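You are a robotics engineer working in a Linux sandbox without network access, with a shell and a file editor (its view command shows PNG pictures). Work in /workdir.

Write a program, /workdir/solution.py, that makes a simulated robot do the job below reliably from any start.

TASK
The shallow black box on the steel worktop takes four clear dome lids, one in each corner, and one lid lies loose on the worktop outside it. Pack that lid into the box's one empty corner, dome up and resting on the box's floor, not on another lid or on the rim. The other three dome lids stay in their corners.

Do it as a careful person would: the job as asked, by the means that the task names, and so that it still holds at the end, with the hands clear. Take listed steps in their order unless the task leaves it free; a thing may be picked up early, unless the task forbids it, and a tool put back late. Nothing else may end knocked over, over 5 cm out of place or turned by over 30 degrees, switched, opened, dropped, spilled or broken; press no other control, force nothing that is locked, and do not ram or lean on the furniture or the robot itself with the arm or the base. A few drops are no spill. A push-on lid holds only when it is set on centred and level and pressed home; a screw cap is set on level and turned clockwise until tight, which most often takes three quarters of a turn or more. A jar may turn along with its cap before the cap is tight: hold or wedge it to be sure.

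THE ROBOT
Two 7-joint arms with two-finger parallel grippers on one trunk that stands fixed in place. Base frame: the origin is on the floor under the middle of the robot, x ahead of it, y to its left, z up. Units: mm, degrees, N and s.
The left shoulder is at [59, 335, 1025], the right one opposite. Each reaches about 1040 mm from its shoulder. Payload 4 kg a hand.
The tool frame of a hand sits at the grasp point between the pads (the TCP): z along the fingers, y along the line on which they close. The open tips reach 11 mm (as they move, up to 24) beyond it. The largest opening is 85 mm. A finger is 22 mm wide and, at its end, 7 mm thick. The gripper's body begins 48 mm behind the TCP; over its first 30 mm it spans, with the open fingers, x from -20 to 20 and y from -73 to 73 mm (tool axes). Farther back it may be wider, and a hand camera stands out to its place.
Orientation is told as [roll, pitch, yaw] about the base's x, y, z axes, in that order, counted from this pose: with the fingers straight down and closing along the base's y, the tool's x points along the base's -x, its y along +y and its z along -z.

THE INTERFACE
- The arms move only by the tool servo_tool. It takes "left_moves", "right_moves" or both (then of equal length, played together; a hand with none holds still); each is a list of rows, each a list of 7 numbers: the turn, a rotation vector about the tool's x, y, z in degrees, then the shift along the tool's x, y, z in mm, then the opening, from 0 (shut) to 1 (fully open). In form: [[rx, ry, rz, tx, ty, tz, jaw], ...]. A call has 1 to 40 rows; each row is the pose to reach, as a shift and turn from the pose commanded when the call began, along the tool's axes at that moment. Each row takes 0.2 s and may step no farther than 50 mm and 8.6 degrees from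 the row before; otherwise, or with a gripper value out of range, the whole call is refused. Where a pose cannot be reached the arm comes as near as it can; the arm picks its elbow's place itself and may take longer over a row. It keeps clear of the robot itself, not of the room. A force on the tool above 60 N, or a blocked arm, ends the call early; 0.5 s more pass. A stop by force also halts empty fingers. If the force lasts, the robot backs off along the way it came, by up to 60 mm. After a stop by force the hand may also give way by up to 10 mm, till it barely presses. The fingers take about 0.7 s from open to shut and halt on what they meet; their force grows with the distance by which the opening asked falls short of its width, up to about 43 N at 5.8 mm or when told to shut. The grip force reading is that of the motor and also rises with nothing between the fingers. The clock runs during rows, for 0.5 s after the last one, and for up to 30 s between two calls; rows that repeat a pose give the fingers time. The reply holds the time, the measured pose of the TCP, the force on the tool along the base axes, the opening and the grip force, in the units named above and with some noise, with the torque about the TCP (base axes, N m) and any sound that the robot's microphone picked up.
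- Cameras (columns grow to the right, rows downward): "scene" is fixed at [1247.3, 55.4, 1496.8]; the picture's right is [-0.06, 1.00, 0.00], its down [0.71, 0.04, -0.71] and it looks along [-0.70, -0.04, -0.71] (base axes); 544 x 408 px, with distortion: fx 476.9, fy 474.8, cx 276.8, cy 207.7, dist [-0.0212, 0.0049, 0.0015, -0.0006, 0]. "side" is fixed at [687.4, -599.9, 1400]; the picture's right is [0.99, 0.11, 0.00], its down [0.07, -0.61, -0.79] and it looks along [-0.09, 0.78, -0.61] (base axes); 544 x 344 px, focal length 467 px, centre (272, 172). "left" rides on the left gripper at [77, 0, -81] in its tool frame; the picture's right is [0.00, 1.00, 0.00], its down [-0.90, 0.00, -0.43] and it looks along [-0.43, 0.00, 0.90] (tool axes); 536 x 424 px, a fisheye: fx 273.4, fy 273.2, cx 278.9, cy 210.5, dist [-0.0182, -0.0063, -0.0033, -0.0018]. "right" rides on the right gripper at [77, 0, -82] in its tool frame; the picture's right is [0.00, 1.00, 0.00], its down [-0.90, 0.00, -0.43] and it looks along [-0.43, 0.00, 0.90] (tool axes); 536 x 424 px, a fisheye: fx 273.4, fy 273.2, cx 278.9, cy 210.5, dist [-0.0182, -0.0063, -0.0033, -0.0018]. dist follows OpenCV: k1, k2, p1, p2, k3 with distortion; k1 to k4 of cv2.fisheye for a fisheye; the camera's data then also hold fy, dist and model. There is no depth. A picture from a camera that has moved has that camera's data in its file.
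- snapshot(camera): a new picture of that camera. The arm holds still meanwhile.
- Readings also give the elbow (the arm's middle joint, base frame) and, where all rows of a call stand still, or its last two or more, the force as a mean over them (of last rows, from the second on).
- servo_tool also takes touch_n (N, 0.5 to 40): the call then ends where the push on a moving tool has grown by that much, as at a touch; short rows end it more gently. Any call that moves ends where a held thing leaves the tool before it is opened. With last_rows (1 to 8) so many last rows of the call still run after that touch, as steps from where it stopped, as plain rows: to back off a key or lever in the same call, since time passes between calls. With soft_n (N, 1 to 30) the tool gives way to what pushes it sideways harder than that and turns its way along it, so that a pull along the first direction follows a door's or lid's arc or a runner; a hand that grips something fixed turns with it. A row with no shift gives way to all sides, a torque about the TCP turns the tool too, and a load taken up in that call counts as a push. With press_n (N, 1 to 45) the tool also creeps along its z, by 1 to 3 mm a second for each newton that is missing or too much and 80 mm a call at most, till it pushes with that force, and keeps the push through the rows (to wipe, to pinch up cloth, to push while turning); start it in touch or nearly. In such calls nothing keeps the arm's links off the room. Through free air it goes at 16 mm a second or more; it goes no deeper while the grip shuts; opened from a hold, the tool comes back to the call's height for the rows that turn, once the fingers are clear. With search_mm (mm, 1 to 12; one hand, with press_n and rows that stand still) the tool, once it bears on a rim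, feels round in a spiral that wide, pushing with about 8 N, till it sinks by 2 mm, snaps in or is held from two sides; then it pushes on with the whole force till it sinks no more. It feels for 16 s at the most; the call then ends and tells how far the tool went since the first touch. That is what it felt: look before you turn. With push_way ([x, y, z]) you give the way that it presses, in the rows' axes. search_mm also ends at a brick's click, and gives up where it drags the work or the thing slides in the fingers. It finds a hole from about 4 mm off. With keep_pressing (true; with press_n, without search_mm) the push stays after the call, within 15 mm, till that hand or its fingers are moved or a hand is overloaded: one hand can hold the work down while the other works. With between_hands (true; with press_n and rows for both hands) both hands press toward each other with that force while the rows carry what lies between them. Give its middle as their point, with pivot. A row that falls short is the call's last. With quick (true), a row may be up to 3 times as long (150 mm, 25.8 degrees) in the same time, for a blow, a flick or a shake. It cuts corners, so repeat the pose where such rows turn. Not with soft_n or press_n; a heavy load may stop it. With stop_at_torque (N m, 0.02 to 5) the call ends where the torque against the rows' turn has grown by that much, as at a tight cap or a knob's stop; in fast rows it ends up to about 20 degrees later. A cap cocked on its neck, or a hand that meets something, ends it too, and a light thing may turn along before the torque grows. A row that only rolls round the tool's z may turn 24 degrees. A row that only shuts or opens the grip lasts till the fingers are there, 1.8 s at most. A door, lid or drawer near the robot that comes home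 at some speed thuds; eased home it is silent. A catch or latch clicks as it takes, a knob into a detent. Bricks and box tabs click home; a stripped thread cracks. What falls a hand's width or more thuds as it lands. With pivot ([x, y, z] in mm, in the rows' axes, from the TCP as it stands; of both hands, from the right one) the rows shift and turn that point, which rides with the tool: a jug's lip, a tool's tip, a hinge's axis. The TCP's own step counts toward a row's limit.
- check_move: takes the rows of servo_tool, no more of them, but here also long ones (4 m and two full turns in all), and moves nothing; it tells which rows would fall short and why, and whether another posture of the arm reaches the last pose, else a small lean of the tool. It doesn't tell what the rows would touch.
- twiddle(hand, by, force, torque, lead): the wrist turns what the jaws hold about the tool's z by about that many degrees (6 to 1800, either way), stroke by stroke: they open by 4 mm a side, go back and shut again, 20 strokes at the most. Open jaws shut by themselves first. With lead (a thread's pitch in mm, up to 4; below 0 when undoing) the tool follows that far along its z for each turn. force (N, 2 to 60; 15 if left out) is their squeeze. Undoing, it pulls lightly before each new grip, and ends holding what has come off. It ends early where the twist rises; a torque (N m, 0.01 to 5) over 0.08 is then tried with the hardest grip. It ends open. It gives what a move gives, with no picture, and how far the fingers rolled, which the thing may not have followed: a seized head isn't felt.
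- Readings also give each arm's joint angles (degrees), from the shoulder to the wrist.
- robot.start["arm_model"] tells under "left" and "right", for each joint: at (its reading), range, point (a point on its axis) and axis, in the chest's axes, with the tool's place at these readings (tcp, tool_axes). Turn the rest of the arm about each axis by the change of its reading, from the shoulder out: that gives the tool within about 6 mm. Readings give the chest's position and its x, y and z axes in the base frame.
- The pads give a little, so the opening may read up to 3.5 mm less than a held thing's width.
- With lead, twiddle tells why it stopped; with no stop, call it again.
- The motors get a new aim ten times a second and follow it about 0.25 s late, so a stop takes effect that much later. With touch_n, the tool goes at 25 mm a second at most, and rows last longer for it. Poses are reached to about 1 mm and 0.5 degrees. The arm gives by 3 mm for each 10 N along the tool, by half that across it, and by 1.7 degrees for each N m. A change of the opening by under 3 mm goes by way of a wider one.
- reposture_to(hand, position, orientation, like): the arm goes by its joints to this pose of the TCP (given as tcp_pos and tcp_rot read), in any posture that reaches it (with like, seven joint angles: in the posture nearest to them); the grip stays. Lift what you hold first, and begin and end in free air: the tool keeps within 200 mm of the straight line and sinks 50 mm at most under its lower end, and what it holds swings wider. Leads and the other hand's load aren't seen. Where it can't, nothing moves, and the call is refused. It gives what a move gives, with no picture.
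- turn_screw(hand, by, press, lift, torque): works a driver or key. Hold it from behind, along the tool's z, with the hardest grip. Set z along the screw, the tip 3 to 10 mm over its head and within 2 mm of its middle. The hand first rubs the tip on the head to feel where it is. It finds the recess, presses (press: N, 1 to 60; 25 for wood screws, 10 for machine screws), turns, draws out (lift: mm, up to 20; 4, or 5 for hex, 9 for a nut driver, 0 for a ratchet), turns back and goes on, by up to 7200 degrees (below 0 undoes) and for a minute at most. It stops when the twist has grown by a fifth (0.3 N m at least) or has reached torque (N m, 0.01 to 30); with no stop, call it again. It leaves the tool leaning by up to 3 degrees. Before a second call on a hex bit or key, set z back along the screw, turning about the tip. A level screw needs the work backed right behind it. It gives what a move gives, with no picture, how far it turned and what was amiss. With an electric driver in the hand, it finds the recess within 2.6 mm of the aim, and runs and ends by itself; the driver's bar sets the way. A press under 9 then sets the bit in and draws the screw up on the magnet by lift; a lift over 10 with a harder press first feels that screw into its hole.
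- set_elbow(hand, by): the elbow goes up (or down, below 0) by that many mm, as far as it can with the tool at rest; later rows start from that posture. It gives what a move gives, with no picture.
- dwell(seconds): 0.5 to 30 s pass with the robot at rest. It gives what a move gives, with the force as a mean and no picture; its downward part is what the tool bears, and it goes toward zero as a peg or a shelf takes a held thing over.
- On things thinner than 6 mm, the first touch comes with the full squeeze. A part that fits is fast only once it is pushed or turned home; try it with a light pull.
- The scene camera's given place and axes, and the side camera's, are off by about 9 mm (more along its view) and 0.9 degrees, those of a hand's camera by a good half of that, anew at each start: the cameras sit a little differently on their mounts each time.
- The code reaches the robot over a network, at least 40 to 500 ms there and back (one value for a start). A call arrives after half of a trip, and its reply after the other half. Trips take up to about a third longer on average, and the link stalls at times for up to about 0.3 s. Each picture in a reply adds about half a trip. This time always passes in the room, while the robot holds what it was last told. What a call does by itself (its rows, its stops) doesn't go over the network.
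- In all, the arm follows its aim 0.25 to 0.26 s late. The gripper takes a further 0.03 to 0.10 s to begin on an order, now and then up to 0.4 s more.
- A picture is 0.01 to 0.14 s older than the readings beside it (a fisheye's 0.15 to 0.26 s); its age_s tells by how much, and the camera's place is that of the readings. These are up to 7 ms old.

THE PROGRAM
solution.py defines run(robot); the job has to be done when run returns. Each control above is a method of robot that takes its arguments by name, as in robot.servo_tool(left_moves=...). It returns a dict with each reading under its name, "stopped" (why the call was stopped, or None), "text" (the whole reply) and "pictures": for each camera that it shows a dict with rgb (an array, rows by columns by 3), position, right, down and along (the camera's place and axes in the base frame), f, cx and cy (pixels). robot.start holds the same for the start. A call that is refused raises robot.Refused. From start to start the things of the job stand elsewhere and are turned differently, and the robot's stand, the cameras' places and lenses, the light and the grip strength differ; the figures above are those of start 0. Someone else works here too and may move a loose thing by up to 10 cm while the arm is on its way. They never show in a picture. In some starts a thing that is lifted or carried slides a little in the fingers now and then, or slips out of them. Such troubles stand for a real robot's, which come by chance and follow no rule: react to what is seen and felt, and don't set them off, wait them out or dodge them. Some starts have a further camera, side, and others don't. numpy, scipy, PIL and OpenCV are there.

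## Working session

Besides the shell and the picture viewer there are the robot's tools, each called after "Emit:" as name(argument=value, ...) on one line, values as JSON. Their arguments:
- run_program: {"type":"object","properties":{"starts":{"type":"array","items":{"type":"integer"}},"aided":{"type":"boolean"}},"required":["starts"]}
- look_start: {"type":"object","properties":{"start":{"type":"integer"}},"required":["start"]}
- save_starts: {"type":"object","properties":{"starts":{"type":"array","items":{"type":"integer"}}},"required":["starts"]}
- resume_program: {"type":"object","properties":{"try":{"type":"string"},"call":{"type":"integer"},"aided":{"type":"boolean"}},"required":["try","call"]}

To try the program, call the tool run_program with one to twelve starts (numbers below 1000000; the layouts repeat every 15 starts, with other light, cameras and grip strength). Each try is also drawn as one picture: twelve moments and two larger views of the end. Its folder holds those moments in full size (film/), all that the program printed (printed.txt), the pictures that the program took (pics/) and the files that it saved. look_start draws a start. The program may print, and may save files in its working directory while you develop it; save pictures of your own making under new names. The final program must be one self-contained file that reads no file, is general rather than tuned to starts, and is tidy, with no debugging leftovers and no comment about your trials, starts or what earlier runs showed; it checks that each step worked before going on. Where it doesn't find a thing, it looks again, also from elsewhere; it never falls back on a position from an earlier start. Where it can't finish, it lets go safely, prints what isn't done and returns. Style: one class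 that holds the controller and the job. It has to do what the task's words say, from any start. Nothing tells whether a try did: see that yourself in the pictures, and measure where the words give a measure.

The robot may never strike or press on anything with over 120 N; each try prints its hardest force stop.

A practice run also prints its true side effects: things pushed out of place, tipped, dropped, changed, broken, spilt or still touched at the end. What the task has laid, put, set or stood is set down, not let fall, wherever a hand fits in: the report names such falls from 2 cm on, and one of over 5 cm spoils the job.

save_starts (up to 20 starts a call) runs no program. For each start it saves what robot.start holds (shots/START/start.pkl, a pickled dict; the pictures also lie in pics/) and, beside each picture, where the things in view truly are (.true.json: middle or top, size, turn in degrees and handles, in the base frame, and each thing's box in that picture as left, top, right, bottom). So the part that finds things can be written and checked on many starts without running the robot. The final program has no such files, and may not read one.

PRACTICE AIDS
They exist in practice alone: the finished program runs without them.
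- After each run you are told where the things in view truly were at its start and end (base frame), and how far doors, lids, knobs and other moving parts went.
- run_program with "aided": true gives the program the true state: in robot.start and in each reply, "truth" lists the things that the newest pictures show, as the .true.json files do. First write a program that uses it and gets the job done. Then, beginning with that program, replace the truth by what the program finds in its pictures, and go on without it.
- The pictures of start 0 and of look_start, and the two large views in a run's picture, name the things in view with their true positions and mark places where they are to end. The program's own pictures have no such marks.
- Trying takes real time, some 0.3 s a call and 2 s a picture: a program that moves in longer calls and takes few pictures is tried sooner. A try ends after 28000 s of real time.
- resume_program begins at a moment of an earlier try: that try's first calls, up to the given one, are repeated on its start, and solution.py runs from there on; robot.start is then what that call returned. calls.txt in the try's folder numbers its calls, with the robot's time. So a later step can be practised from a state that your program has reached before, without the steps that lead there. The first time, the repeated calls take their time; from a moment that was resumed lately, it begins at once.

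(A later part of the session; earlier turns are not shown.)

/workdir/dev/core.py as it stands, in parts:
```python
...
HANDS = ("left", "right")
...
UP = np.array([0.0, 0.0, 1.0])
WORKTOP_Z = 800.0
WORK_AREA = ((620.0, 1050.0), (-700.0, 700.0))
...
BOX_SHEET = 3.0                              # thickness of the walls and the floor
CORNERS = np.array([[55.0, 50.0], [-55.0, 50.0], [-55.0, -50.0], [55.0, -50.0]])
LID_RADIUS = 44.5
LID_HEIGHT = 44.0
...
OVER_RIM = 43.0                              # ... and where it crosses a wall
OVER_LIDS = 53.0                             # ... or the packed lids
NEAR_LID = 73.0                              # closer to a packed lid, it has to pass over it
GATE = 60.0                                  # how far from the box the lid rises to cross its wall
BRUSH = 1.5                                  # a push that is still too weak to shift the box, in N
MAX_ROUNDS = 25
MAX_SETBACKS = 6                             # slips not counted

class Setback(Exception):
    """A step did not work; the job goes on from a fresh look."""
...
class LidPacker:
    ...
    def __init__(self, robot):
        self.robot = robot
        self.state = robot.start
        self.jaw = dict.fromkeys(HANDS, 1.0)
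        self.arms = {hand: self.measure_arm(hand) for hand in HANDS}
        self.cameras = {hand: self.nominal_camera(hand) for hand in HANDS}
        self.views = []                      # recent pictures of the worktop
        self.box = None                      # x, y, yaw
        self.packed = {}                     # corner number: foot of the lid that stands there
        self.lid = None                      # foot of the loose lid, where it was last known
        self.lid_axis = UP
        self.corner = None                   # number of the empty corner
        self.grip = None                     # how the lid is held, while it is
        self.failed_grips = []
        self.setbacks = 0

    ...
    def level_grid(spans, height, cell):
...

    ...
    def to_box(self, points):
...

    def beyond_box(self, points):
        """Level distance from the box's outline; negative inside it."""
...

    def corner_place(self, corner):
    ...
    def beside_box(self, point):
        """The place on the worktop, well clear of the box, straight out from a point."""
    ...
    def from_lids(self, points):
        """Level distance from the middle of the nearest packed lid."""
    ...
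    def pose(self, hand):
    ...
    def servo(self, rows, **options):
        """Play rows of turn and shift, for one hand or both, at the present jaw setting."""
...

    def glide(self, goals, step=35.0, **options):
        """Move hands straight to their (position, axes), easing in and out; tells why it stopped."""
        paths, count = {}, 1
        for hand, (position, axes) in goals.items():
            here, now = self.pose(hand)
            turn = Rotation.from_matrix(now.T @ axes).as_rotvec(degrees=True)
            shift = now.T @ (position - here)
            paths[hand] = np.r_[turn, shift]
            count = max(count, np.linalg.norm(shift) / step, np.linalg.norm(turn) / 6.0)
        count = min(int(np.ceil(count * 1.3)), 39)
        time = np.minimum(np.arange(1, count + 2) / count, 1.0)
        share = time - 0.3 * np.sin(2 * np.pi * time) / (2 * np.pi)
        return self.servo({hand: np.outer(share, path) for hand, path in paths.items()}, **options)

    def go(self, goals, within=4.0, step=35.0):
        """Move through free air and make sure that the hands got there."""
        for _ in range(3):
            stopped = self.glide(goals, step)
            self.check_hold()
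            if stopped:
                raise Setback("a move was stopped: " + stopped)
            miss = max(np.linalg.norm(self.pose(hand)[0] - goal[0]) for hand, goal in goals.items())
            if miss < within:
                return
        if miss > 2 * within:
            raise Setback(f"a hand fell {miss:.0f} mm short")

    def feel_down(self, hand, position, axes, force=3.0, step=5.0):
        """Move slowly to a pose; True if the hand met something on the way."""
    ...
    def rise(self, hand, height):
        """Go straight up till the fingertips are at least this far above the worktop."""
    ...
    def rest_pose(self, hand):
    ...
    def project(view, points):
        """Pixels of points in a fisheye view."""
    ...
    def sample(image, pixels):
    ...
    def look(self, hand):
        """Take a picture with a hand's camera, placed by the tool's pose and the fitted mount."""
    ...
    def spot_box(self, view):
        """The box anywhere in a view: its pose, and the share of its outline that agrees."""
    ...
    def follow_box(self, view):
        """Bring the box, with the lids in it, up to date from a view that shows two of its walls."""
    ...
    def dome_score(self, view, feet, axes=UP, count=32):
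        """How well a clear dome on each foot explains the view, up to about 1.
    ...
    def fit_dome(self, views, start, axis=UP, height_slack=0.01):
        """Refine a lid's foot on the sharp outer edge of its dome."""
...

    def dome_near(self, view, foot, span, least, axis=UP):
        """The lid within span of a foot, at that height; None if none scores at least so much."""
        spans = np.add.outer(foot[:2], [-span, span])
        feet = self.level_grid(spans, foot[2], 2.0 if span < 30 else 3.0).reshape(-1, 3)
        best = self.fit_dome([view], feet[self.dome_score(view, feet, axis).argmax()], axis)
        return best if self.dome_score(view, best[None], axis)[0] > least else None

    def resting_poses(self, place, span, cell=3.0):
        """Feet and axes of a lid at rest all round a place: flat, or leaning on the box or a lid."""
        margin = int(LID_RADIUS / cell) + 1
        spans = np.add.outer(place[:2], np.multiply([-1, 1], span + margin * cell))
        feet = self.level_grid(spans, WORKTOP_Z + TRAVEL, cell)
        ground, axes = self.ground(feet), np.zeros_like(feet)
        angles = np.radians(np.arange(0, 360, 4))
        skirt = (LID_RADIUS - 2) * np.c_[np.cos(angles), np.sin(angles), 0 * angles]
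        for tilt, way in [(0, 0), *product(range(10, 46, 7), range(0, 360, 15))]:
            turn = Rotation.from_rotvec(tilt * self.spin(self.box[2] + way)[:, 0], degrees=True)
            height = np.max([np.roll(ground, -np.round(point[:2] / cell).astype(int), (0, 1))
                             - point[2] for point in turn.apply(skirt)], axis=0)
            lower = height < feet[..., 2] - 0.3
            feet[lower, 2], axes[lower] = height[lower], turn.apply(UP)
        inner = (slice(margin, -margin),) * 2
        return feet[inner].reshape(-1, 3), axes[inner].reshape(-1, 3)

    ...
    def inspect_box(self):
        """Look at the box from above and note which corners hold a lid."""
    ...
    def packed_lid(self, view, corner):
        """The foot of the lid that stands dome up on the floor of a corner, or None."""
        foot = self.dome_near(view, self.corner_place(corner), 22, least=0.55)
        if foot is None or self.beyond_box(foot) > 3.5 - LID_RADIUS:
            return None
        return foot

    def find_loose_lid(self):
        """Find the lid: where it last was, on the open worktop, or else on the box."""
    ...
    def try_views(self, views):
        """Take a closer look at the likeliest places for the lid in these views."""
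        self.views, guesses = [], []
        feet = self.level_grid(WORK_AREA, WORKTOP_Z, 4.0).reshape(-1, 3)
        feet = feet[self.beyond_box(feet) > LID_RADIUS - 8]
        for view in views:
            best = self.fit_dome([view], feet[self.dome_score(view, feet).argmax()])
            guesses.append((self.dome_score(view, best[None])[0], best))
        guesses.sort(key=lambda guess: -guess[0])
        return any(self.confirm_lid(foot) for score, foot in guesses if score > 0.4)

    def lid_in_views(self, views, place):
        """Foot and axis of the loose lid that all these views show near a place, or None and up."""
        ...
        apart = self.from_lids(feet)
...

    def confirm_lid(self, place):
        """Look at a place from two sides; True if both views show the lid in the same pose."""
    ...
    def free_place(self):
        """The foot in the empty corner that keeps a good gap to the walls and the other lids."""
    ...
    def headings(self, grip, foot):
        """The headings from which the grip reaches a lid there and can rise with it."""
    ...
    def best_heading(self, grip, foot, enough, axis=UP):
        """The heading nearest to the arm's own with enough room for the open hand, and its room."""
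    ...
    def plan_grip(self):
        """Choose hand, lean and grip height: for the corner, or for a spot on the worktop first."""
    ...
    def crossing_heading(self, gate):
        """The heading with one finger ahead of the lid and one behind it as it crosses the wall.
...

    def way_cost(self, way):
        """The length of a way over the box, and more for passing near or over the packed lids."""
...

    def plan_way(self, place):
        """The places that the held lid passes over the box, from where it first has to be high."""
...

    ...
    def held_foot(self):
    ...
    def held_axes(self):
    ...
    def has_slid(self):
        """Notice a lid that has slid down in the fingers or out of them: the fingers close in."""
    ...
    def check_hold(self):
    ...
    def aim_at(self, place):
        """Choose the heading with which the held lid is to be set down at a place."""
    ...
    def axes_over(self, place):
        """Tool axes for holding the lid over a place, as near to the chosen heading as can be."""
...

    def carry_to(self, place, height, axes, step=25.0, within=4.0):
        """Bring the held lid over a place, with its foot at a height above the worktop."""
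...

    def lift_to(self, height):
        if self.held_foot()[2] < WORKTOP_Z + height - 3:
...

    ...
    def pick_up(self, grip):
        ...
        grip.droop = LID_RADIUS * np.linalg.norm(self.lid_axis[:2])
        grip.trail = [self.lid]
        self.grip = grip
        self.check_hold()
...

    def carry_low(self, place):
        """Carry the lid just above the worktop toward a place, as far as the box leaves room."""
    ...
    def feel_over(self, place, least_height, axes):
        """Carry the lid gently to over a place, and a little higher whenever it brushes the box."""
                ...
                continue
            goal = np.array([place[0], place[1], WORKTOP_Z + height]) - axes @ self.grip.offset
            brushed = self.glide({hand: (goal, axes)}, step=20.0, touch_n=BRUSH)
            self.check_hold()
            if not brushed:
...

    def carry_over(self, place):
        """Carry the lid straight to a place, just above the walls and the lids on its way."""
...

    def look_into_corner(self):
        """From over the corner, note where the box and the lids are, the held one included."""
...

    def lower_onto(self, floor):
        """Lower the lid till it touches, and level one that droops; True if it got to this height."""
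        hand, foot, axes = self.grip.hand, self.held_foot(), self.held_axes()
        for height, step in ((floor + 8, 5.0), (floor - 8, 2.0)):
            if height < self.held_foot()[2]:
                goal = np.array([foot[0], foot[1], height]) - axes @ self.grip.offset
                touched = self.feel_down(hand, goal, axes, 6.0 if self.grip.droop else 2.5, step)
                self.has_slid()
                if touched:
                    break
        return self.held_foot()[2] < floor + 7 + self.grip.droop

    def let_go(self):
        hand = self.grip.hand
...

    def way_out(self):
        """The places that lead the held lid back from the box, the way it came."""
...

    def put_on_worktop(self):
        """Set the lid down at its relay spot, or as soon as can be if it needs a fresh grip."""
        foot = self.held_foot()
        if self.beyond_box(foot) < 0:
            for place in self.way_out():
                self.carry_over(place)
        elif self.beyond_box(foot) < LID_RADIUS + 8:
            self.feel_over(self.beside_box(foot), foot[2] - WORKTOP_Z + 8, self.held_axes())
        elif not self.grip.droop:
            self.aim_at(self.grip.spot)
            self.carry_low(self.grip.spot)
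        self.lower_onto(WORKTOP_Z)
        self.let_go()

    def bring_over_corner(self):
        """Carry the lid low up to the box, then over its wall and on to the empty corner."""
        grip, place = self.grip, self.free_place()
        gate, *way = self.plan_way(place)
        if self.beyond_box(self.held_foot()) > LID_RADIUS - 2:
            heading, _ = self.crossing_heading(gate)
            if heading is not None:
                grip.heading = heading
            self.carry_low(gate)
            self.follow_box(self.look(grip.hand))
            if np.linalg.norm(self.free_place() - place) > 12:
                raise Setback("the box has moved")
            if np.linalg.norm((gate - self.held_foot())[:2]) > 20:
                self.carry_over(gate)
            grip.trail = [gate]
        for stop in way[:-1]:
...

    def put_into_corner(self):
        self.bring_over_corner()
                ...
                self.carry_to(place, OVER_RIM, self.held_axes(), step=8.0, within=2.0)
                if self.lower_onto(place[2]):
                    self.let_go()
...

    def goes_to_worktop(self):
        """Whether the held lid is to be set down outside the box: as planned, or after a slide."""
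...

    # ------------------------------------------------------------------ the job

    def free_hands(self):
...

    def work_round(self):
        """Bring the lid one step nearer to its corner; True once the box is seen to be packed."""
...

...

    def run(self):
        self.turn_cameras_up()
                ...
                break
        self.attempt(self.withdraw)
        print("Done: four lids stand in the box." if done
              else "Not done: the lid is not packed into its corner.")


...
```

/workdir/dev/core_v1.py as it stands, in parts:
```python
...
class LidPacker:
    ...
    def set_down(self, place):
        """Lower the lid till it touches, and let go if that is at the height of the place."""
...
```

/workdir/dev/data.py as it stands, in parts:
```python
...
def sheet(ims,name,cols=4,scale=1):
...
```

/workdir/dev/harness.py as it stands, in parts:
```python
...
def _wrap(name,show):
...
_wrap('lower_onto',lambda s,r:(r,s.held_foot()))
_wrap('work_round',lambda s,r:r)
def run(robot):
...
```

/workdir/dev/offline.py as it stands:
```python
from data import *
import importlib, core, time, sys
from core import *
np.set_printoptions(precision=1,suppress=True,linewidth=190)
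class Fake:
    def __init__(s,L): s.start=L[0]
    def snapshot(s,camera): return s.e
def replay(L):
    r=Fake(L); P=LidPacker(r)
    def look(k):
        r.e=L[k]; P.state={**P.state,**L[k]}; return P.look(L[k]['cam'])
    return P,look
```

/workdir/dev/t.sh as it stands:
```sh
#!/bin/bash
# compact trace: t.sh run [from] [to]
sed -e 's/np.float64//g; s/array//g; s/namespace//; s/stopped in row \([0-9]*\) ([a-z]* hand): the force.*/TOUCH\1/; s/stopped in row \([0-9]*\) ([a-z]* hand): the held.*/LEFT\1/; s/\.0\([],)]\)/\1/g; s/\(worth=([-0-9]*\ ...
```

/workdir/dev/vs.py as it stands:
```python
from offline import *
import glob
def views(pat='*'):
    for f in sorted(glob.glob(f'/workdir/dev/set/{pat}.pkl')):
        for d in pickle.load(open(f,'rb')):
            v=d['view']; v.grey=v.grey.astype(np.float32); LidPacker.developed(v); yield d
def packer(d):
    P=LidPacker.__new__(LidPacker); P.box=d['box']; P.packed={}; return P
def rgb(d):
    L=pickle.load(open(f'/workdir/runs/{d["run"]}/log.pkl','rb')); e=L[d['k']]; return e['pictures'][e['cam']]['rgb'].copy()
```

```bash
cd /workdir/runs && ../dev/t.sh 022_start14 100 110; ../dev/t.sh 022_start13 | grep -B12 -A3 "hover_over_lid SETBACK"; for s in 12 13 2 3 0; do echo "== $s"; ../dev/t.sh 022_start$s | grep -B3 -A7 "work_round SETBACK the lid sl" | grep -v "op 8[45]\.[0-9] 0\.[0-2] "; done
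```

```text
 #100 snap left pic32 [([827, 47, 822], 0, 800)]
confirm_lid (([829.8, 45.3, 800. ]), ([ 0., 0., 100.]))
plan_grip (hand='left', lean=30, height=11, spot=None, worth=(-0.5))
 #101 t259.1 left 7 [833.5, 44.8, 888.3] [-0.3, 29.8, 175.1] op 85.4 0.1 F [0.4, -0.3, -1] 
 #102 snap left pic33 [([827, 47, 822], 0, 800)]
hover_over_lid SETBACK the lid has been moved out of this hand's reach
pick_up SETBACK the lid has been moved out of this hand's reach
work_round SETBACK the lid has been moved out of this hand's reach
 #103 t262.4 left 5 [834.2, 45.4, 927] [-0.3, 29.9, 175.1] op 85.4 0.0 F [0.9, 0.1, 0] 
 #104 t264.9 left 9 [797.1, 229.8, 1020.9] [0, 32.2, 172.1] op 85.4 0.0 F [0, -0.4, 0] 
 #105 snap left pic34 [([827, 47, 822], 0, 800)]
view_box_from_above (True, ([873. , 219.1, 83.8]), {1: ([-55.8, 50.3, 3. ]), 2: ([-55.8, -51.3, 3. ]), 3: ([ 55.6, -51.1, 3. ])})
 #106 t269.6 left 6 [845, 122.6, 969.3] [0.1, 32.1, 167.9] op 85.4 0.1 F [0.4, -0.2, 0.1] 
 #107 snap left pic35 [([827, 47, 822], 0, 800)]
 #108 t272.9 left 5 [865.4, 213.2, 968.5] [-0.2, 32, 168] op 85.4 0.0 F [-0.6, -0.4, -0.2] 
 #109 snap left pic36 [([827, 47, 822], 0, 800)]
confirm_lid (([827.9, 44. , 800. ]), ([ 0., 0., 100.]))
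plan_grip (hand='left', lean=30, height=11, spot=None, worth=(-0.5))
 #110 t284.4 left 11 [831.3, 44.8, 891.5] [0.1, 29.7, 175.1] op 85.4 0.0 F [0.8, -0.2, 0.1] 
 #7 snap left pic3 [([812, -91, 822], 0, 800)]
view_box_from_above (True, ([830.9, 289.9, 21.4]), {1: ([-55.3, 50.6, 3. ]), 2: ([-55.3, -50.9, 3. ]), 3: ([ 56.1, -50.8, 3. ])})
 #8 t22.2 left 11 [520, 400.4, 1079.5] [0, 30.1, 180] op 85.1 0.1 F [0.6, -0.7, 0.1] 
 #9 t25.8 right 15 [768.6, -150.9, 969.3] [-0.1, 31.9, -161.8] op 85.1 0.1 F [-0.1, 0.1, -0.6] 
 #10 snap right pic4 [([812, -91, 822], 0, 800)]
 #11 t28.2 right 5 [742.9, -65.9, 969.5] [0.2, 32.2, -162.1] op 85.1 0.1 F [0, 0.4, 0.1] 
 #12 snap right pic5 [([812, -91, 822], 0, 800)]
confirm_lid (([812.5, -90.9, 800. ]), ([ 0., 0., 100.]))
plan_grip (hand='left', lean=33, height=11, spot=None, worth=(-1.0))
 #13 t41.6 right 17 [520.1, -400.7, 1081.7] [0.3, 29.9, -179.8] op 85.1 0.0 F [0.4, -0.3, -1] 
 #14 t48.9 left 33 [814.3, -92, 887.6] [0, 33, 149.9] op 85.1 0.0 F [0.5, -0.6, 1.3] 
 #15 snap left pic6 [([886, -121, 822], 0, 800)]
hover_over_lid SETBACK the lid has been moved out of this hand's reach
pick_up SETBACK the lid has been moved out of this hand's reach
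work_round SETBACK the lid has been moved out of this hand's reach
 #16 t51.7 left 5 [814.5, -92.1, 925.7] [0, 33, 149.9] op 85.1 0.1 F [-0.6, 0.2, -0.1] 
== 12
plan_way [([-175. , -27.3, 3. ]), ([-54.9, -48.5, 3. ])]
 #20 t43.5 left 4 [804.4, 62.5, 844.7] [0.1, 32.9, 160.2] op 76.5 23.6 F [-0.2, -0.6, 0.1] 
 #21 t46.0 left 7 [871.5, 142.7, 843.6] [-0.2, 32.9, -176.5] op 57.1 0.1 F [0.2, -0.1, 1.4] LEFT7
work_round SETBACK the lid slipped out of the fingers
 #25 snap left pic9 [([843, 130, 822], 0, 800)]
view_box_from_above (True, ([833.7, 320.2, 93.8]), {0: ([55.7, 50.3, 3. ]), 1: ([-55.9, 50.2, 3. ]), 3: ([ 55.6, -51. , 3. ])})
 #27 snap left pic10 [([843, 130, 822], 0, 800)]
--
 #40 snap left pic15 [([866, 144, 841], 1, 819)]
follow_box [831.7 321.5 94. ]
 #41 t80.7 left 5 [869.1, 143.8, 869.3] [-0.1, 32.8, -170.2] op 56.8 0.1 F [0.7, 0.4, -0.7] 
work_round SETBACK the lid slipped out of the fingers
 #45 snap left pic16 [([873, 143, 822], 0, 800)]
view_box_from_above (True, ([833.8, 321. , 93.7]), {0: ([55.7, 50.2, 3. ]), 1: ([-56. , 50.1, 3. ]), 3: ([ 55.5, -51.2, 3. ])})
 #47 snap left pic17 [([873, 143, 822], 0, 800)]
--
follow_box [831.8 321.6 93.9]
 #60 t117.2 left 5 [875.9, 143.5, 869.3] [0.1, 32.9, -174.6] op 77.7 23.1 F [-0.1, -0.4, 0] 
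 #61 t118.7 left 10 [877.5, 153.8, 871.2] [0.1, 32.9, -174.6] op 57.0 0.1 F [-0.8, 0.5, 0.5] LEFT2
work_round SETBACK the lid slipped out of the fingers
 #65 snap left pic23 [([871, 158, 822], 0, 800)]
view_box_from_above (True, ([833.7, 320.1, 93.8]), {0: ([55.6, 50.3, 3. ]), 1: ([-55.8, 50.2, 3. ]), 3: ([ 55.5, -51. , 3. ])})
 #67 snap left pic24 [([871, 158, 822], 0, 800)]
== 13
follow_box [830.7 290.9 21.3]
 #56 t153.5 left 6 [829.9, 107.6, 880.7] [0, 30.1, -160.9] op 78.7 22.5 F [0.5, -0.2, 0.2] 
 #57 t158.4 left 18 [845.9, 205.5, 881.5] [-0.2, 30.1, -160.5] op 66.1 22.0 F [-0.2, 1.5, 1.1] TOUCH8
work_round SETBACK the lid slid in the fingers
 #58 t160.0 left 5 [845.7, 204.9, 906.6] [-0.1, 30.1, -160.5] op 66.1 22.3 F [-0.7, -0.4, 0.8] 
 #59 t165.0 left 8 [835.5, 100.1, 906.7] [-0.2, 30.1, -160] op 66.1 22.4 F [0.7, 0.2, 0.5] 
 #60 t168.9 left 16 [836.2, 99.7, 856.6] [0.2, 30.2, -159.9] op 62.2 13.0 F [-0.3, 0.2, 1] TOUCH16
lower_onto (np.True_, ([832.2, 98. , 809.7]))
 #61 t170.2 left 2 [836.1, 99.7, 856.5] [0.2, 30.2, -159.9] op 67.8 0.1 F [0.4, 0.4, 0.3] 
 #62 t171.6 left 4 [835.9, 100.3, 889.7] [0.2, 30.3, -159.9] op 67.8 0.1 F [-0.9, -0.1, 0.2] 
work_round False
== 2
plan_way [([ 14.5, -165.4, 3. ]), ([0., 0., 3.]), ([54.9, 48.5, 3. ])]
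 #23 t61.5 left 4 [805.3, -130.6, 844.2] [0, 36.1, 150.3] op 78.1 23.1 F [-1, 0.6, -0.5] 
 #24 t64.8 left 13 [804.8, 84.3, 851.5] [0.1, 36.2, -176.1] op 58.8 2.5 F [0.6, -1.6, 4.3] 
work_round SETBACK the lid slid in the fingers
 #25 t66.5 left 9 [804.8, 85, 851.4] [0, 36.5, -176] op 58.8 3.6 F [-1.2, -0.1, 2.1] TOUCH6
lower_onto (np.True_, ([802. , 84.8, 802.9]))
 #26 t67.5 left 2 [804.2, 84.2, 849.6] [0, 35.8, -176] op 64.6 0.0 F [0, 0, 0.4] 
 #27 t69.1 left 5 [804.2, 84.6, 891.8] [0.1, 35.8, -175.9] op 64.6 0.0 F [-0.7, -0.7, -0.2] 
work_round False
--
follow_box [773.5 253.1 4.2]
 #47 t109.1 left 6 [803.6, 88.3, 880.2] [-0.1, 29.9, 166.7] op 79.8 23.1 F [-0.2, -0.5, -0.6] 
 #48 t115.1 left 12 [785.4, 213.8, 879.8] [0.3, 30.2, -179] op 71.5 22.2 F [0.5, 0.3, 0.8] TOUCH9
work_round SETBACK the lid slid in the fingers
plan_way [([ 5.1, -40. , 39.9]), ([54.9, 48.5, 3. ])]
 #49 t116.7 left 5 [785.7, 214.3, 902.4] [0.4, 30.2, -179] op 71.5 22.8 F [0, 0, 0] 
 #50 t121.5 left 8 [827.5, 305.6, 902.2] [-0.3, 29.6, -174.7] op 71.5 23.0 F [0.5, 0.4, 0.1] 
 #51 t123.9 left 9 [828.2, 303.4, 882.7] [-0.1, 30.2, 149.8] op 71.5 22.5 F [0.2, -0.6, 0.5] 
 #52 snap left pic16 [([826, 306, 869], 3, 844), ([832, 206, 825], 0, 803), ([720, 199, 825], 0, 803)]
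follow_box [773.6 252.7 4.1]
look_into_corner (([-23.5, -0.1, 32.5]), ([54.9, 49. , 42.8]), ([54.9, 48.5, 3. ]))
== 3
 #26 t68.4 left 5 [880.4, 207.3, 870.3] [0, 30.1, -160.7] op 79.1 38.4 F [0, -0.6, -0.2] 
 #27 t74.9 left 11 [883.1, 351.3, 871.3] [0, 30.1, -160.3] op 79.1 38.0 F [-1.4, 0, 0.3] 
 #28 t76.7 left 8 [881.5, 350.1, 870.9] [-0.6, 29.8, -176.7] op 57.2 0.1 F [-0.6, 1.1, -0.9] LEFT6
work_round SETBACK the lid slipped out of the fingers
 #32 snap left pic10 [([880, 352, 825], 0, 803)]
view_box_from_above (True, ([809.7, 372.3, 120.3]), {0: ([56.1, 50.4, 3. ]), 1: ([-56.2, 50.4, 3. ]), 2: ([-55. , -52.9, 3. ]), 3: ([ 55.5, -51. , 3. ])})
work_round True
== 0
follow_box [803.5 165.2 1.9]
 #26 t60.6 right 5 [766.8, -6.4, 869.2] [0.3, 30.2, -178.7] op 81.3 42.5 F [0.3, 0.9, 0.4] 
 #27 t65.2 right 9 [756, 83.4, 871.2] [0.4, 30.3, -179.1] op 68.5 42.2 F [-0.5, 1.4, 2.3] TOUCH7
work_round SETBACK the lid slid in the fingers
plan_way [([-53.1, -80.3, 29.7]), ([-55. , -48.5, 3. ])]
 #28 t66.8 right 3 [756.8, 82.6, 883.1] [-0.1, 29.8, -179.9] op 55.1 0.1 F [0.3, -0.5, 0] LEFT3
work_round SETBACK the lid slipped out of the fingers
 #34 snap left pic11 [([777, 94, 843], 27, 795), ([746, 211, 825], 0, 803), ([856, 215, 825], 0, 803), ([859, 115, 825], 0, 803)]
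view_box_from_above (True, ([803.7, 162.9, 2.1]), {0: ([55.9, 50.4, 3. ]), 1: ([-55.9, 50.3, 3. ]), 3: ([ 55.8, -50.8, 3. ])})
--
pick_up (hand='right', lean=33, height=14, spot=None, worth=(-0.9), heading=60, offset=([-21.8, 0. , 24.9]), width=74.9, droop=(22.919194333497416), trail=[([778.2, 84.8, 824.4])])
plan_way [([-28.9, -76.8, 24.4]), ([-54.9, -48.5, 3. ])]
 #46 t116.8 right 4 [778.9, 86.7, 872.4] [-0.2, 32.6, -120.1] op 71.6 43.1 F [0.2, 0.4, -0.6] 
work_round SETBACK the lid slid in the fingers
plan_way [([-30.3, -79.5, 29.6]), ([-54.9, -48.5, 3. ])]
 #47 t118.0 right 3 [778.5, 87, 885.8] [-0.2, 32.7, -120.1] op 71.6 43.1 F [-0.2, -0.5, 0.5] 
 #48 t120.4 right 4 [752.7, 117.4, 885.8] [0.3, 32.9, -119.9] op 71.6 42.7 F [-0.2, -0.1, 0.5] 
 #49 t122.3 right 6 [755.8, 115.4, 886.3] [0, 33, -139.9] op 71.6 42.8 F [-0.5, -0.1, 0.1] 
 #50 snap right pic16 [([756, 119, 869], 29, 820), ([746, 209, 825], 0, 803), ([858, 112, 825], 0, 803), ([855, 212, 825], 0, 803)]
follow_box [802.4 160.4 1.7]
look_into_corner (([-27.3, 0. , 33.4]), ([-51.5, -46.5, 43.5]), ([-55. , -48.5, 3. ]))
```

```bash
cd /workdir/dev && python mkset.py && cat > q9.py <<'EOF'
from vs import *
ims=[]
for run in ['021_start1','021_start2','022_start11','022_start13','022_start14','021_start6']:
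    V=list(views(run)); P=packer(V[0])
    g=P.level_grid([(450,1150),(-100,750)],800.,2.0)
    d=V[0]; im=P.sample(d['view'].grey,P.project(d['view'],g)); im=np.nan_to_num(im); im=(255*(im/np.percentile(im,99)).clip(0,1)**.7).astype(np.uint8)
    im=np.dstack([im]*3)[::-1,::-1].copy()
    for x in range(500,1101,100):
        r=int((1150-x)/2); cv2.line(im,(0,r),(25,r),(255,0,0),1); cv2.putText(im,str(x),(28,r+4),0,.4,(255,255,0),1)
    cv2.putText(im,run,(250,15),0,.5,(255,255,0),1); ims.append(im)
sheet(ims,'edge.png',3)
EOF
python q9.py
```

```text
(no output)
```

View /workdir/viz/edge.png

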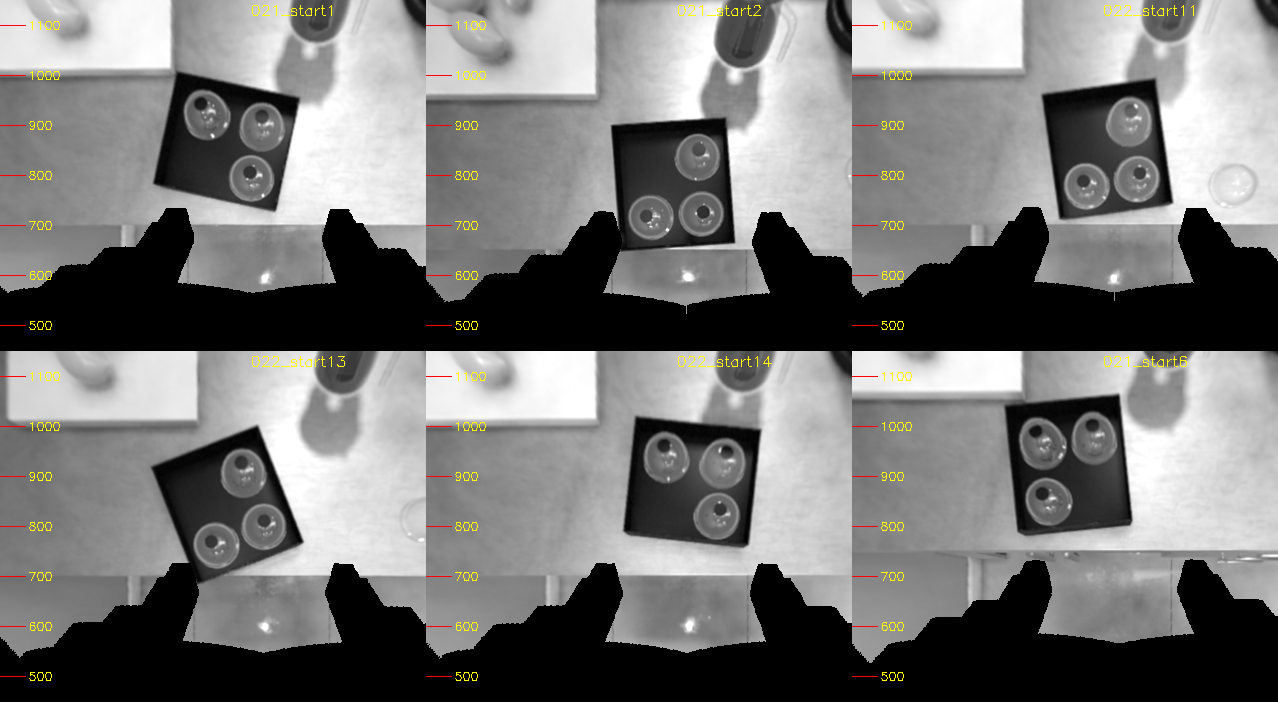

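```bash
cd /workdir/dev && cat > q10.py <<'EOF'
import re,glob,sys
rows={}
for f in sorted(glob.glob('/workdir/runs/0*_start*/trace.txt')):
    run=f.split('/')[-2]
    if run[:3] not in sys.argv[1:]: continue
    held=False;T=0;ev=[];w=None;t0=0;t=0;z=0
    for l in open(f):
        m=re.match(r'\s+#\d+ t([\d.]+) \w+ \d+ \[(.*?)\] \[.*?\] op ([\d.]+) ([\d.]+)',l)
        if m:
            t=float(m[1]); op=float(m[3]); F=float(m[4]); z=float(m[2].split(',')[2])
            if held:
                if op>w+3: held=False; T+=t-t0
                elif op<58.6 or F<1.5: ev.append(f'OUT({w:.0f})'); held=False; T+=t-t0
                elif op<w-2.5: ev.append(f'{w:.0f}>{op:.0f}'); w=op
        if l.startswith('pick_up namespace'): held=True;t0=t;w=float(re.search(r'width=([\d.]+)',l)[1])
    rows.setdefault(int(run.split('start')[1]),[]).append((round(T),ev))
for k in sorted(rows): print(k,rows[k])
EOF
python q10.py 019 021 022
cat > q11.py <<'EOF'
from offline import *
L=pickle.load(open('/workdir/runs/022_start14/log.pkl','rb')); P,look=replay(L)
P.box=np.array([873.1,218.7,83.8]); P.packed={c:P.corner_place(c) for c in (1,2,3)}; P.corner=0
g=SimpleNamespace(hand='left',lean=30,height=11)
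for lid in ([829.8,45.3,800],[827.9,44,800],[826.5,47.3,800],[826.5,45,800],[826.5,49,800]):
    lid=np.array(lid,float); print(lid,P.beyond_box(lid),P.headings(g,lid),P.best_heading(g,lid,15))
EOF
python q11.py
```

```text
0 [(28, ['81>77']), (27, ['81>68', 'OUT(68)', '75>72'])]
1 [(36, []), (36, [])]
2 [(27, ['OUT(78)']), (36, ['79>69']), (38, ['78>59', '80>72'])]
3 [(31, ['79>73']), (16, ['OUT(79)'])]
4 [(23, [])]
5 [(33, []), (34, [])]
6 [(30, [])]
7 [(74, ['75>63', 'OUT(63)', 'OUT(78)', 'OUT(59)', '70>67', '72>63']), (28, [])]
8 [(22, [])]
9 [(34, []), (35, [])]
10 [(33, [])]
11 [(32, [])]
12 [(33, ['OUT(76)', 'OUT(79)', 'OUT(78)'])]
13 [(28, ['OUT(80)']), (61, ['79>66', '66>62'])]
14 [(33, ['76>70', '77>71', '76>66'])]
[829.8  45.3 800. ] 62.062149254870235 [-55, -50, -45, -40, -35, -30, -25, -20, -15, -10, -5, 0, 5, 10, 15] (-5, np.float64(6.331630984107022))
[827.9  44.  800. ] 63.559744283875716 [-55, -50, -45, -40, -35, -30, -25, -20, -15, -10, -5, 0, 5, 10, 15] (-5, np.float64(7.829226013112475))
[826.5  47.3 800. ] 60.43024520075548 [-55, -50, -45, -40, -35, -30, -25, -20, -15, -10, -5, 0, 5, 10, 15] (-30, np.float64(4.994726102679934))
[826.5  45.  800. ] 62.71679241789181 [-55, -50, -45, -40, -35, -30, -25, -20, -15, -10, -5, 0, 5, 10, 15] (-5, np.float64(6.986274147128583))
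[826.5  49.  800. ] 58.740188562002544 [-55, -50, -45, -40, -35, -30, -25, -20, -15, -10, -5, 0, 5, 10, 15] (-40, np.float64(5.141016151377585))
```

```bash
cd /workdir/dev && cp core.py core_v5.py && python - <<'EOF'
s=open('core.py').read()
def rep(a,b,new):
    global s
    i=s.index(a); j=s.index(b,i); s=s[:i]+new+s[j:]
def sub(old,new):
    global s
    assert s.count(old)==1,(old,s.count(old)); s=s.replace(old,new)

sub('''OVER_LIDS = 53.0                             # ... or the packed lids
''','''OVER_LIDS = 66.0                             # ... or the packed lids
''')
sub('''MAX_ROUNDS = 25
''','''ASTRAY = 10.0                                # a lid this far off its corner is set right
MAX_ROUNDS = 25
''')

rep("    def glide(self","    def go(self",'''    def row_to(self, hand, position, axes):
        """The turn and shift, in the tool's present axes, that lead to a pose."""
        here, now = self.pose(hand)
        turn = Rotation.from_matrix(now.T @ axes).as_rotvec(degrees=True)
        return np.r_[turn, now.T @ (position - here)]

    @staticmethod
    def rows_needed(row, step):
        return max(np.linalg.norm(row[:3]) / 6.0, np.linalg.norm(row[3:]) / step, 1.0)

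    def glide(self, goals, step=35.0, **options):
        """Move hands straight to their (position, axes), easing in and out; tells why it stopped."""
        ends = {hand: self.row_to(hand, *goal) for hand, goal in goals.items()}
        count = min(int(1.3 * max(self.rows_needed(row, step) for row in ends.values())) + 1, 39)
        time = np.minimum(np.arange(1, count + 2) / count, 1.0)
        share = time - 0.3 * np.sin(2 * np.pi * time) / (2 * np.pi)
        return self.servo({hand: np.outer(share, row) for hand, row in ends.items()}, **options)

    def sweep(self, hand, poses, step=40.0):
        """Move a hand through several poses without a halt; tells why it stopped."""
        legs = pairwise([np.zeros(6), *(self.row_to(hand, *pose) for pose in poses)])
        rows = [np.linspace(first, last, int(self.rows_needed(last - first, step)) + 2)[1:]
                for first, last in legs]
        return self.servo({hand: np.vstack(rows)})

''')

rep("    def dome_near(self","    def resting_poses",'''    def best_dome(self, view, feet, axis=UP):
        """The likeliest lid on or near any of these feet, and its score."""
        if feet[0, 2] == WORKTOP_Z:
            feet = feet[self.beyond_box(feet) > LID_RADIUS - 12]
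        if not len(feet):
            return None, -np.inf
        best = self.fit_dome([view], feet[self.dome_score(view, feet, axis).argmax()], axis)
        return best, self.dome_score(view, best[None], axis)[0]

    def dome_near(self, view, foot, span, least, axis=UP):
        """The lid within span of a foot, at that height; None if none scores at least so much."""
        spans = np.add.outer(foot[:2], [-span, span])
        feet = self.level_grid(spans, foot[2], 2.0 if span < 30 else 3.0).reshape(-1, 3)
        best, score = self.best_dome(view, feet, axis)
        return best if score > least else None

''')
sub("        if feet[0, 2] == WORKTOP_Z:\n","        if abs(feet[0, 2] - WORKTOP_Z) < 1:\n")
rep("        self.views, guesses = [], []","    def lid_in_views",'''        self.views = []
        feet = self.level_grid(WORK_AREA, WORKTOP_Z, 4.0).reshape(-1, 3)
        guesses = sorted((self.best_dome(view, feet) for view in views), key=lambda guess: -guess[1])
        return any(self.confirm_lid(foot) for foot, score in guesses if score > 0.4)

''')
sub("self.dome_near(view, self.corner_place(corner), 22, least=0.55)","self.dome_near(view, self.corner_place(corner), 33, least=0.55)")

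rep("    def way_cost(self","    def plan_way",'''    def nearest_pass(self, way):
        """How near a way comes to the middle of any packed lid."""
        return min(self.from_lids(np.linspace(*leg, 20)).min() for leg in pairwise(way))

    def way_cost(self, way):
        """The length of a way over the box, and more for passing near or over the packed lids."""
        length = sum(np.linalg.norm((last - first)[:2]) for first, last in pairwise(way))
        nearest = self.nearest_pass(way)
        return length + 100 * (nearest < NEAR_LID) + 200 * (nearest < LID_RADIUS)

''')
sub("        grip.trail = [self.lid]\n","")

rep("    def carry_to(self","    def lift_to",'''    def holding_pose(self, place, height, axes):
        """Tool pose that holds the lid over a place, with its foot at a height above the worktop."""
        return np.array([place[0], place[1], WORKTOP_Z + height]) - axes @ self.grip.offset, axes

    def carry_to(self, place, height, axes, step=25.0, within=4.0):
        goal = self.holding_pose(place, height, axes)
        row = self.row_to(self.grip.hand, *goal)
        if np.linalg.norm(row[:3]) > 2 or np.linalg.norm(row[3:]) > within:
            self.go({self.grip.hand: goal}, within, step)

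''')
sub('''            goal = np.array([place[0], place[1], WORKTOP_Z + height]) - axes @ self.grip.offset
            brushed = self.glide({hand: (goal, axes)}, step=20.0, touch_n=BRUSH)
''','''            brushed = self.glide({hand: self.holding_pose(place, height, axes)}, touch_n=BRUSH)
''')
rep("    def carry_over(self","    def look_into_corner",'''    def pass_over_lids(self, way):
        """Carry the lid high over the packed lids, which are too light to be felt."""
        height = max(OVER_LIDS, BOX_SHEET + LID_HEIGHT + 6 + self.grip.droop)
        poses = [self.holding_pose(self.held_foot(), height, self.held_axes()),
                 *(self.holding_pose(place, height, self.axes_over(place)) for place in way),
                 self.holding_pose(way[-1], OVER_RIM, self.axes_over(way[-1]))]
        stopped = self.sweep(self.grip.hand, poses)
        self.check_hold()
        if stopped:
            raise Setback("a move was stopped: " + stopped)

    def carry_over(self, *way):
        """Carry the lid by way of these places, just above the box's walls if no lid is near."""
        if self.nearest_pass([self.held_foot(), *way]) < NEAR_LID:
            self.pass_over_lids(way)
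        else:
            for place in way:
                self.feel_over(place, OVER_RIM, self.axes_over(place))

''')
rep("    def lower_onto(self","    def let_go",'''    def lower_onto(self, floor):
        """Lower the lid till it touches, and level one that droops; True if it got to this height."""
        grip, foot, axes = self.grip, self.held_foot(), self.held_axes()
        for height, step in ((floor + 8, 5.0), (floor - 8, 2.0)):
            if WORKTOP_Z + height < self.held_foot()[2]:
                goal = self.holding_pose(foot, height, axes)
                touched = self.feel_down(grip.hand, *goal, 6.0 if grip.droop else 2.5, step)
                self.has_slid()
                if touched:
                    break
        return self.held_foot()[2] < WORKTOP_Z + floor + 7 + grip.droop

''')
s=s.replace("self.lower_onto(WORKTOP_Z)","self.lower_onto(0.0)").replace("self.lower_onto(place[2])","self.lower_onto(BOX_SHEET)")

rep("    def way_out(self):","    def put_into_corner",'''    def put_on_worktop(self):
        """Set the lid down at its relay spot, or as soon as can be if it needs a fresh grip."""
        grip, foot = self.grip, self.held_foot()
        if self.beyond_box(foot) < 0:
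            self.carry_over(grip.spot)
        elif self.beyond_box(foot) < LID_RADIUS + 8:
            self.feel_over(self.beside_box(foot), foot[2] - WORKTOP_Z + 8, self.held_axes())
        elif not grip.droop:
            self.aim_at(grip.spot)
            self.carry_low(grip.spot)
        self.set_down()

    def bring_over_corner(self):
        """Carry the lid low up to the box, then over its wall and on to the empty corner."""
        grip, place = self.grip, self.free_place()
        gate, *way = self.plan_way(place)
        if self.beyond_box(self.held_foot()) > LID_RADIUS - 2:
            heading, _ = self.crossing_heading(gate)
            if heading is not None:
                grip.heading = heading
            self.carry_low(gate)
            self.follow_box(self.look(grip.hand))
            if np.linalg.norm(self.free_place() - place) > 12:
                raise Setback("the box has moved")
            if np.linalg.norm((gate - self.held_foot())[:2]) > 20:
                way.insert(0, gate)
        self.carry_over(*way)

''')
sub('''    def put_on_worktop(self):''','''    def set_down(self):
        """Lower a held lid onto whatever lies under it, and let go."""
        if self.grip is not None:
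            self.lower_onto(0.0)
            self.let_go()

    def put_on_worktop(self):''')
rep("    def goes_to_worktop(self):","    # ------------------------------------------------------------------ the job",'''    def deliver(self):
        """Take the held lid to its place. After a slide outside the box, it is gripped anew first."""
        while self.grip is not None:
            slid_outside = self.grip.droop > 0 and self.beyond_box(self.held_foot()) > 0
            try:
                if self.grip.spot is not None or slid_outside:
                    self.put_on_worktop()
                else:
                    self.put_into_corner()
            except Slip as slip:
                print("Slip:", slip)

''')
rep("    def work_round(self):","    def run(self):",'''    def corner_fault(self, corner):
        """How far the lid of a corner stands off it; no lid counts for less than one in the way."""
        if corner not in self.packed:
            return ASTRAY + 7
        inward = (CORNERS[corner] - self.to_box(self.packed[corner])[:2]) * np.sign(CORNERS[corner])
        return inward.max()

    def work_round(self):
        """Take one lid a step nearer to its corner; True once the box is seen to be packed."""
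        self.set_down()
        self.free_hands()
        self.inspect_box()
        self.corner = max(range(4), key=self.corner_fault)
        if self.corner_fault(self.corner) < ASTRAY:
            return True
        if self.corner in self.packed:
            self.lid, self.lid_axis = self.packed.pop(self.corner), UP
        else:
            self.find_loose_lid()
        self.pick_up(self.plan_grip())
        self.deliver()
        return False

    def withdraw(self):
        """Take the hands well clear of the worktop."""
        self.free_hands()
        for hand in HANDS:
            self.rise(hand, 150)
        self.go({hand: self.rest_pose(hand) for hand in HANDS}, within=30)

    def attempt(self, step):
        """What a step returns, or None after a setback."""
        try:
            return step()
        except (Setback, self.robot.Refused) as setback:
            print("Setback:", setback)
            self.setbacks += 1
            return None

''')
sub('''        self.attempt(self.withdraw)
''','''        self.attempt(self.set_down)
        self.attempt(self.withdraw)
''')
sub('''        print("Done: four lids stand in the box." if done
              else "Not done: the lid is not packed into its corner.")''','''        print("Done: a lid stands in each corner of the box." if done
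              else "Not done: the box does not hold a lid in each corner.")''')
sub("MAX_SETBACKS = 6                             # slips not counted","MAX_SETBACKS = 7")
open('core.py','w').write(s)
h=open('harness.py').read()
h=h.replace("_wrap('work_round'","_wrap('put_on_worktop',lambda s,r:'')\n_wrap('put_into_corner',lambda s,r:'')\n_wrap('work_round'")
open('harness.py','w').write(h)
EOF
cat > q12.py <<'EOF'
from vs import *
from multiprocessing import Pool
import os
def one(fn):
    out=[]
    for d in views(fn):
        P=packer(d); v=d['view']
        if d['op']>83 and d['tcp'][2]>1000 and np.linalg.norm(v.position[:2]-d['box'][:2])<70:
            b,a=P.spot_box(v)
            if a<.6: continue
            P.box=b
            for c in range(4):
                f=P.dome_near(v,P.corner_place(c),33,-9); sc=P.dome_score(v,f[None])[0]
                t=min(d['lids'],key=lambda t:np.linalg.norm(t['centre']-f-22*UP)); e=np.linalg.norm(t['centre']-f-22*UP)
                out.append((d['run'],d['k'],c,round(sc,2),round(float(P.beyond_box(f))),round(e,1),t['tilt'],P.to_box(f)[:2].round().tolist()))
    return out
if __name__=='__main__':
    with Pool(2) as p: R=[r for o in p.imap(one,[f[:-4] for f in sorted(os.listdir('set')) if f>='019']) for r in o]
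    T=[r for r in R if r[5]<6 and r[6]<5]; F=[r for r in R if r not in T]
    print(len(T),len(F)); print('true lowest',*sorted(T,key=lambda r:r[3])[:6],sep='\n'); print('false highest',*sorted(F,key=lambda r:-r[3])[:10],sep='\n')
EOF
python q12.py | sed 's/np.float64//g'
```

```text
204 60
true lowest
('020_start11', 23, 2, (0.69), -56, (1.4), 0, [-57.0, -49.0])
('020_start13', 17, 2, (0.75), -54, (0.4), 0, [-55.0, -51.0])
('020_start14', 16, 3, (0.84), -50, (3.2), 0, [62.0, -55.0])
('020_start14', 31, 3, (0.84), -50, (3.6), 0, [62.0, -55.0])
('020_start13', 17, 3, (0.89), -54, (1.4), 0, [56.0, -51.0])
('022_start9', 9, 3, (0.93), -54, (1.8), 0, [55.0, -51.0])
false highest
('020_start14', 16, 0, (0.34), -74, (8.8), 180, [41.0, 10.0])
('020_start14', 31, 0, (0.34), -75, (8.0), 180, [40.0, 11.0])
('020_start14', 3, 0, (0.15), -35, (118.6), 0, [67.0, 70.0])
('020_start8', 3, 2, (0.14), -34, (78.1), 0, [-81.0, -23.0])
('022_start14', 3, 0, (0.14), -35, (119.3), 0, [67.0, 70.0])
('021_start7', 19, 2, (0.13), -79, (80.6), 0, [-28.0, -26.0])
('020_start11', 23, 0, (0.12), -28, (126.3), 0, [87.0, 73.0])
('020_start8', 23, 2, (0.12), -32, (126.3), 0, [-81.0, -73.0])
('022_start13', 3, 0, (0.12), -29, (125.4), 0, [86.0, 72.0])
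('022_start5', 3, 0, (0.12), -32, (126.0), 0, [81.0, 73.0])
```

```bash
cd /workdir/dev && cat core.py harness.py > ../solution.py; python -c "import core"
```

```text
(no output)
```

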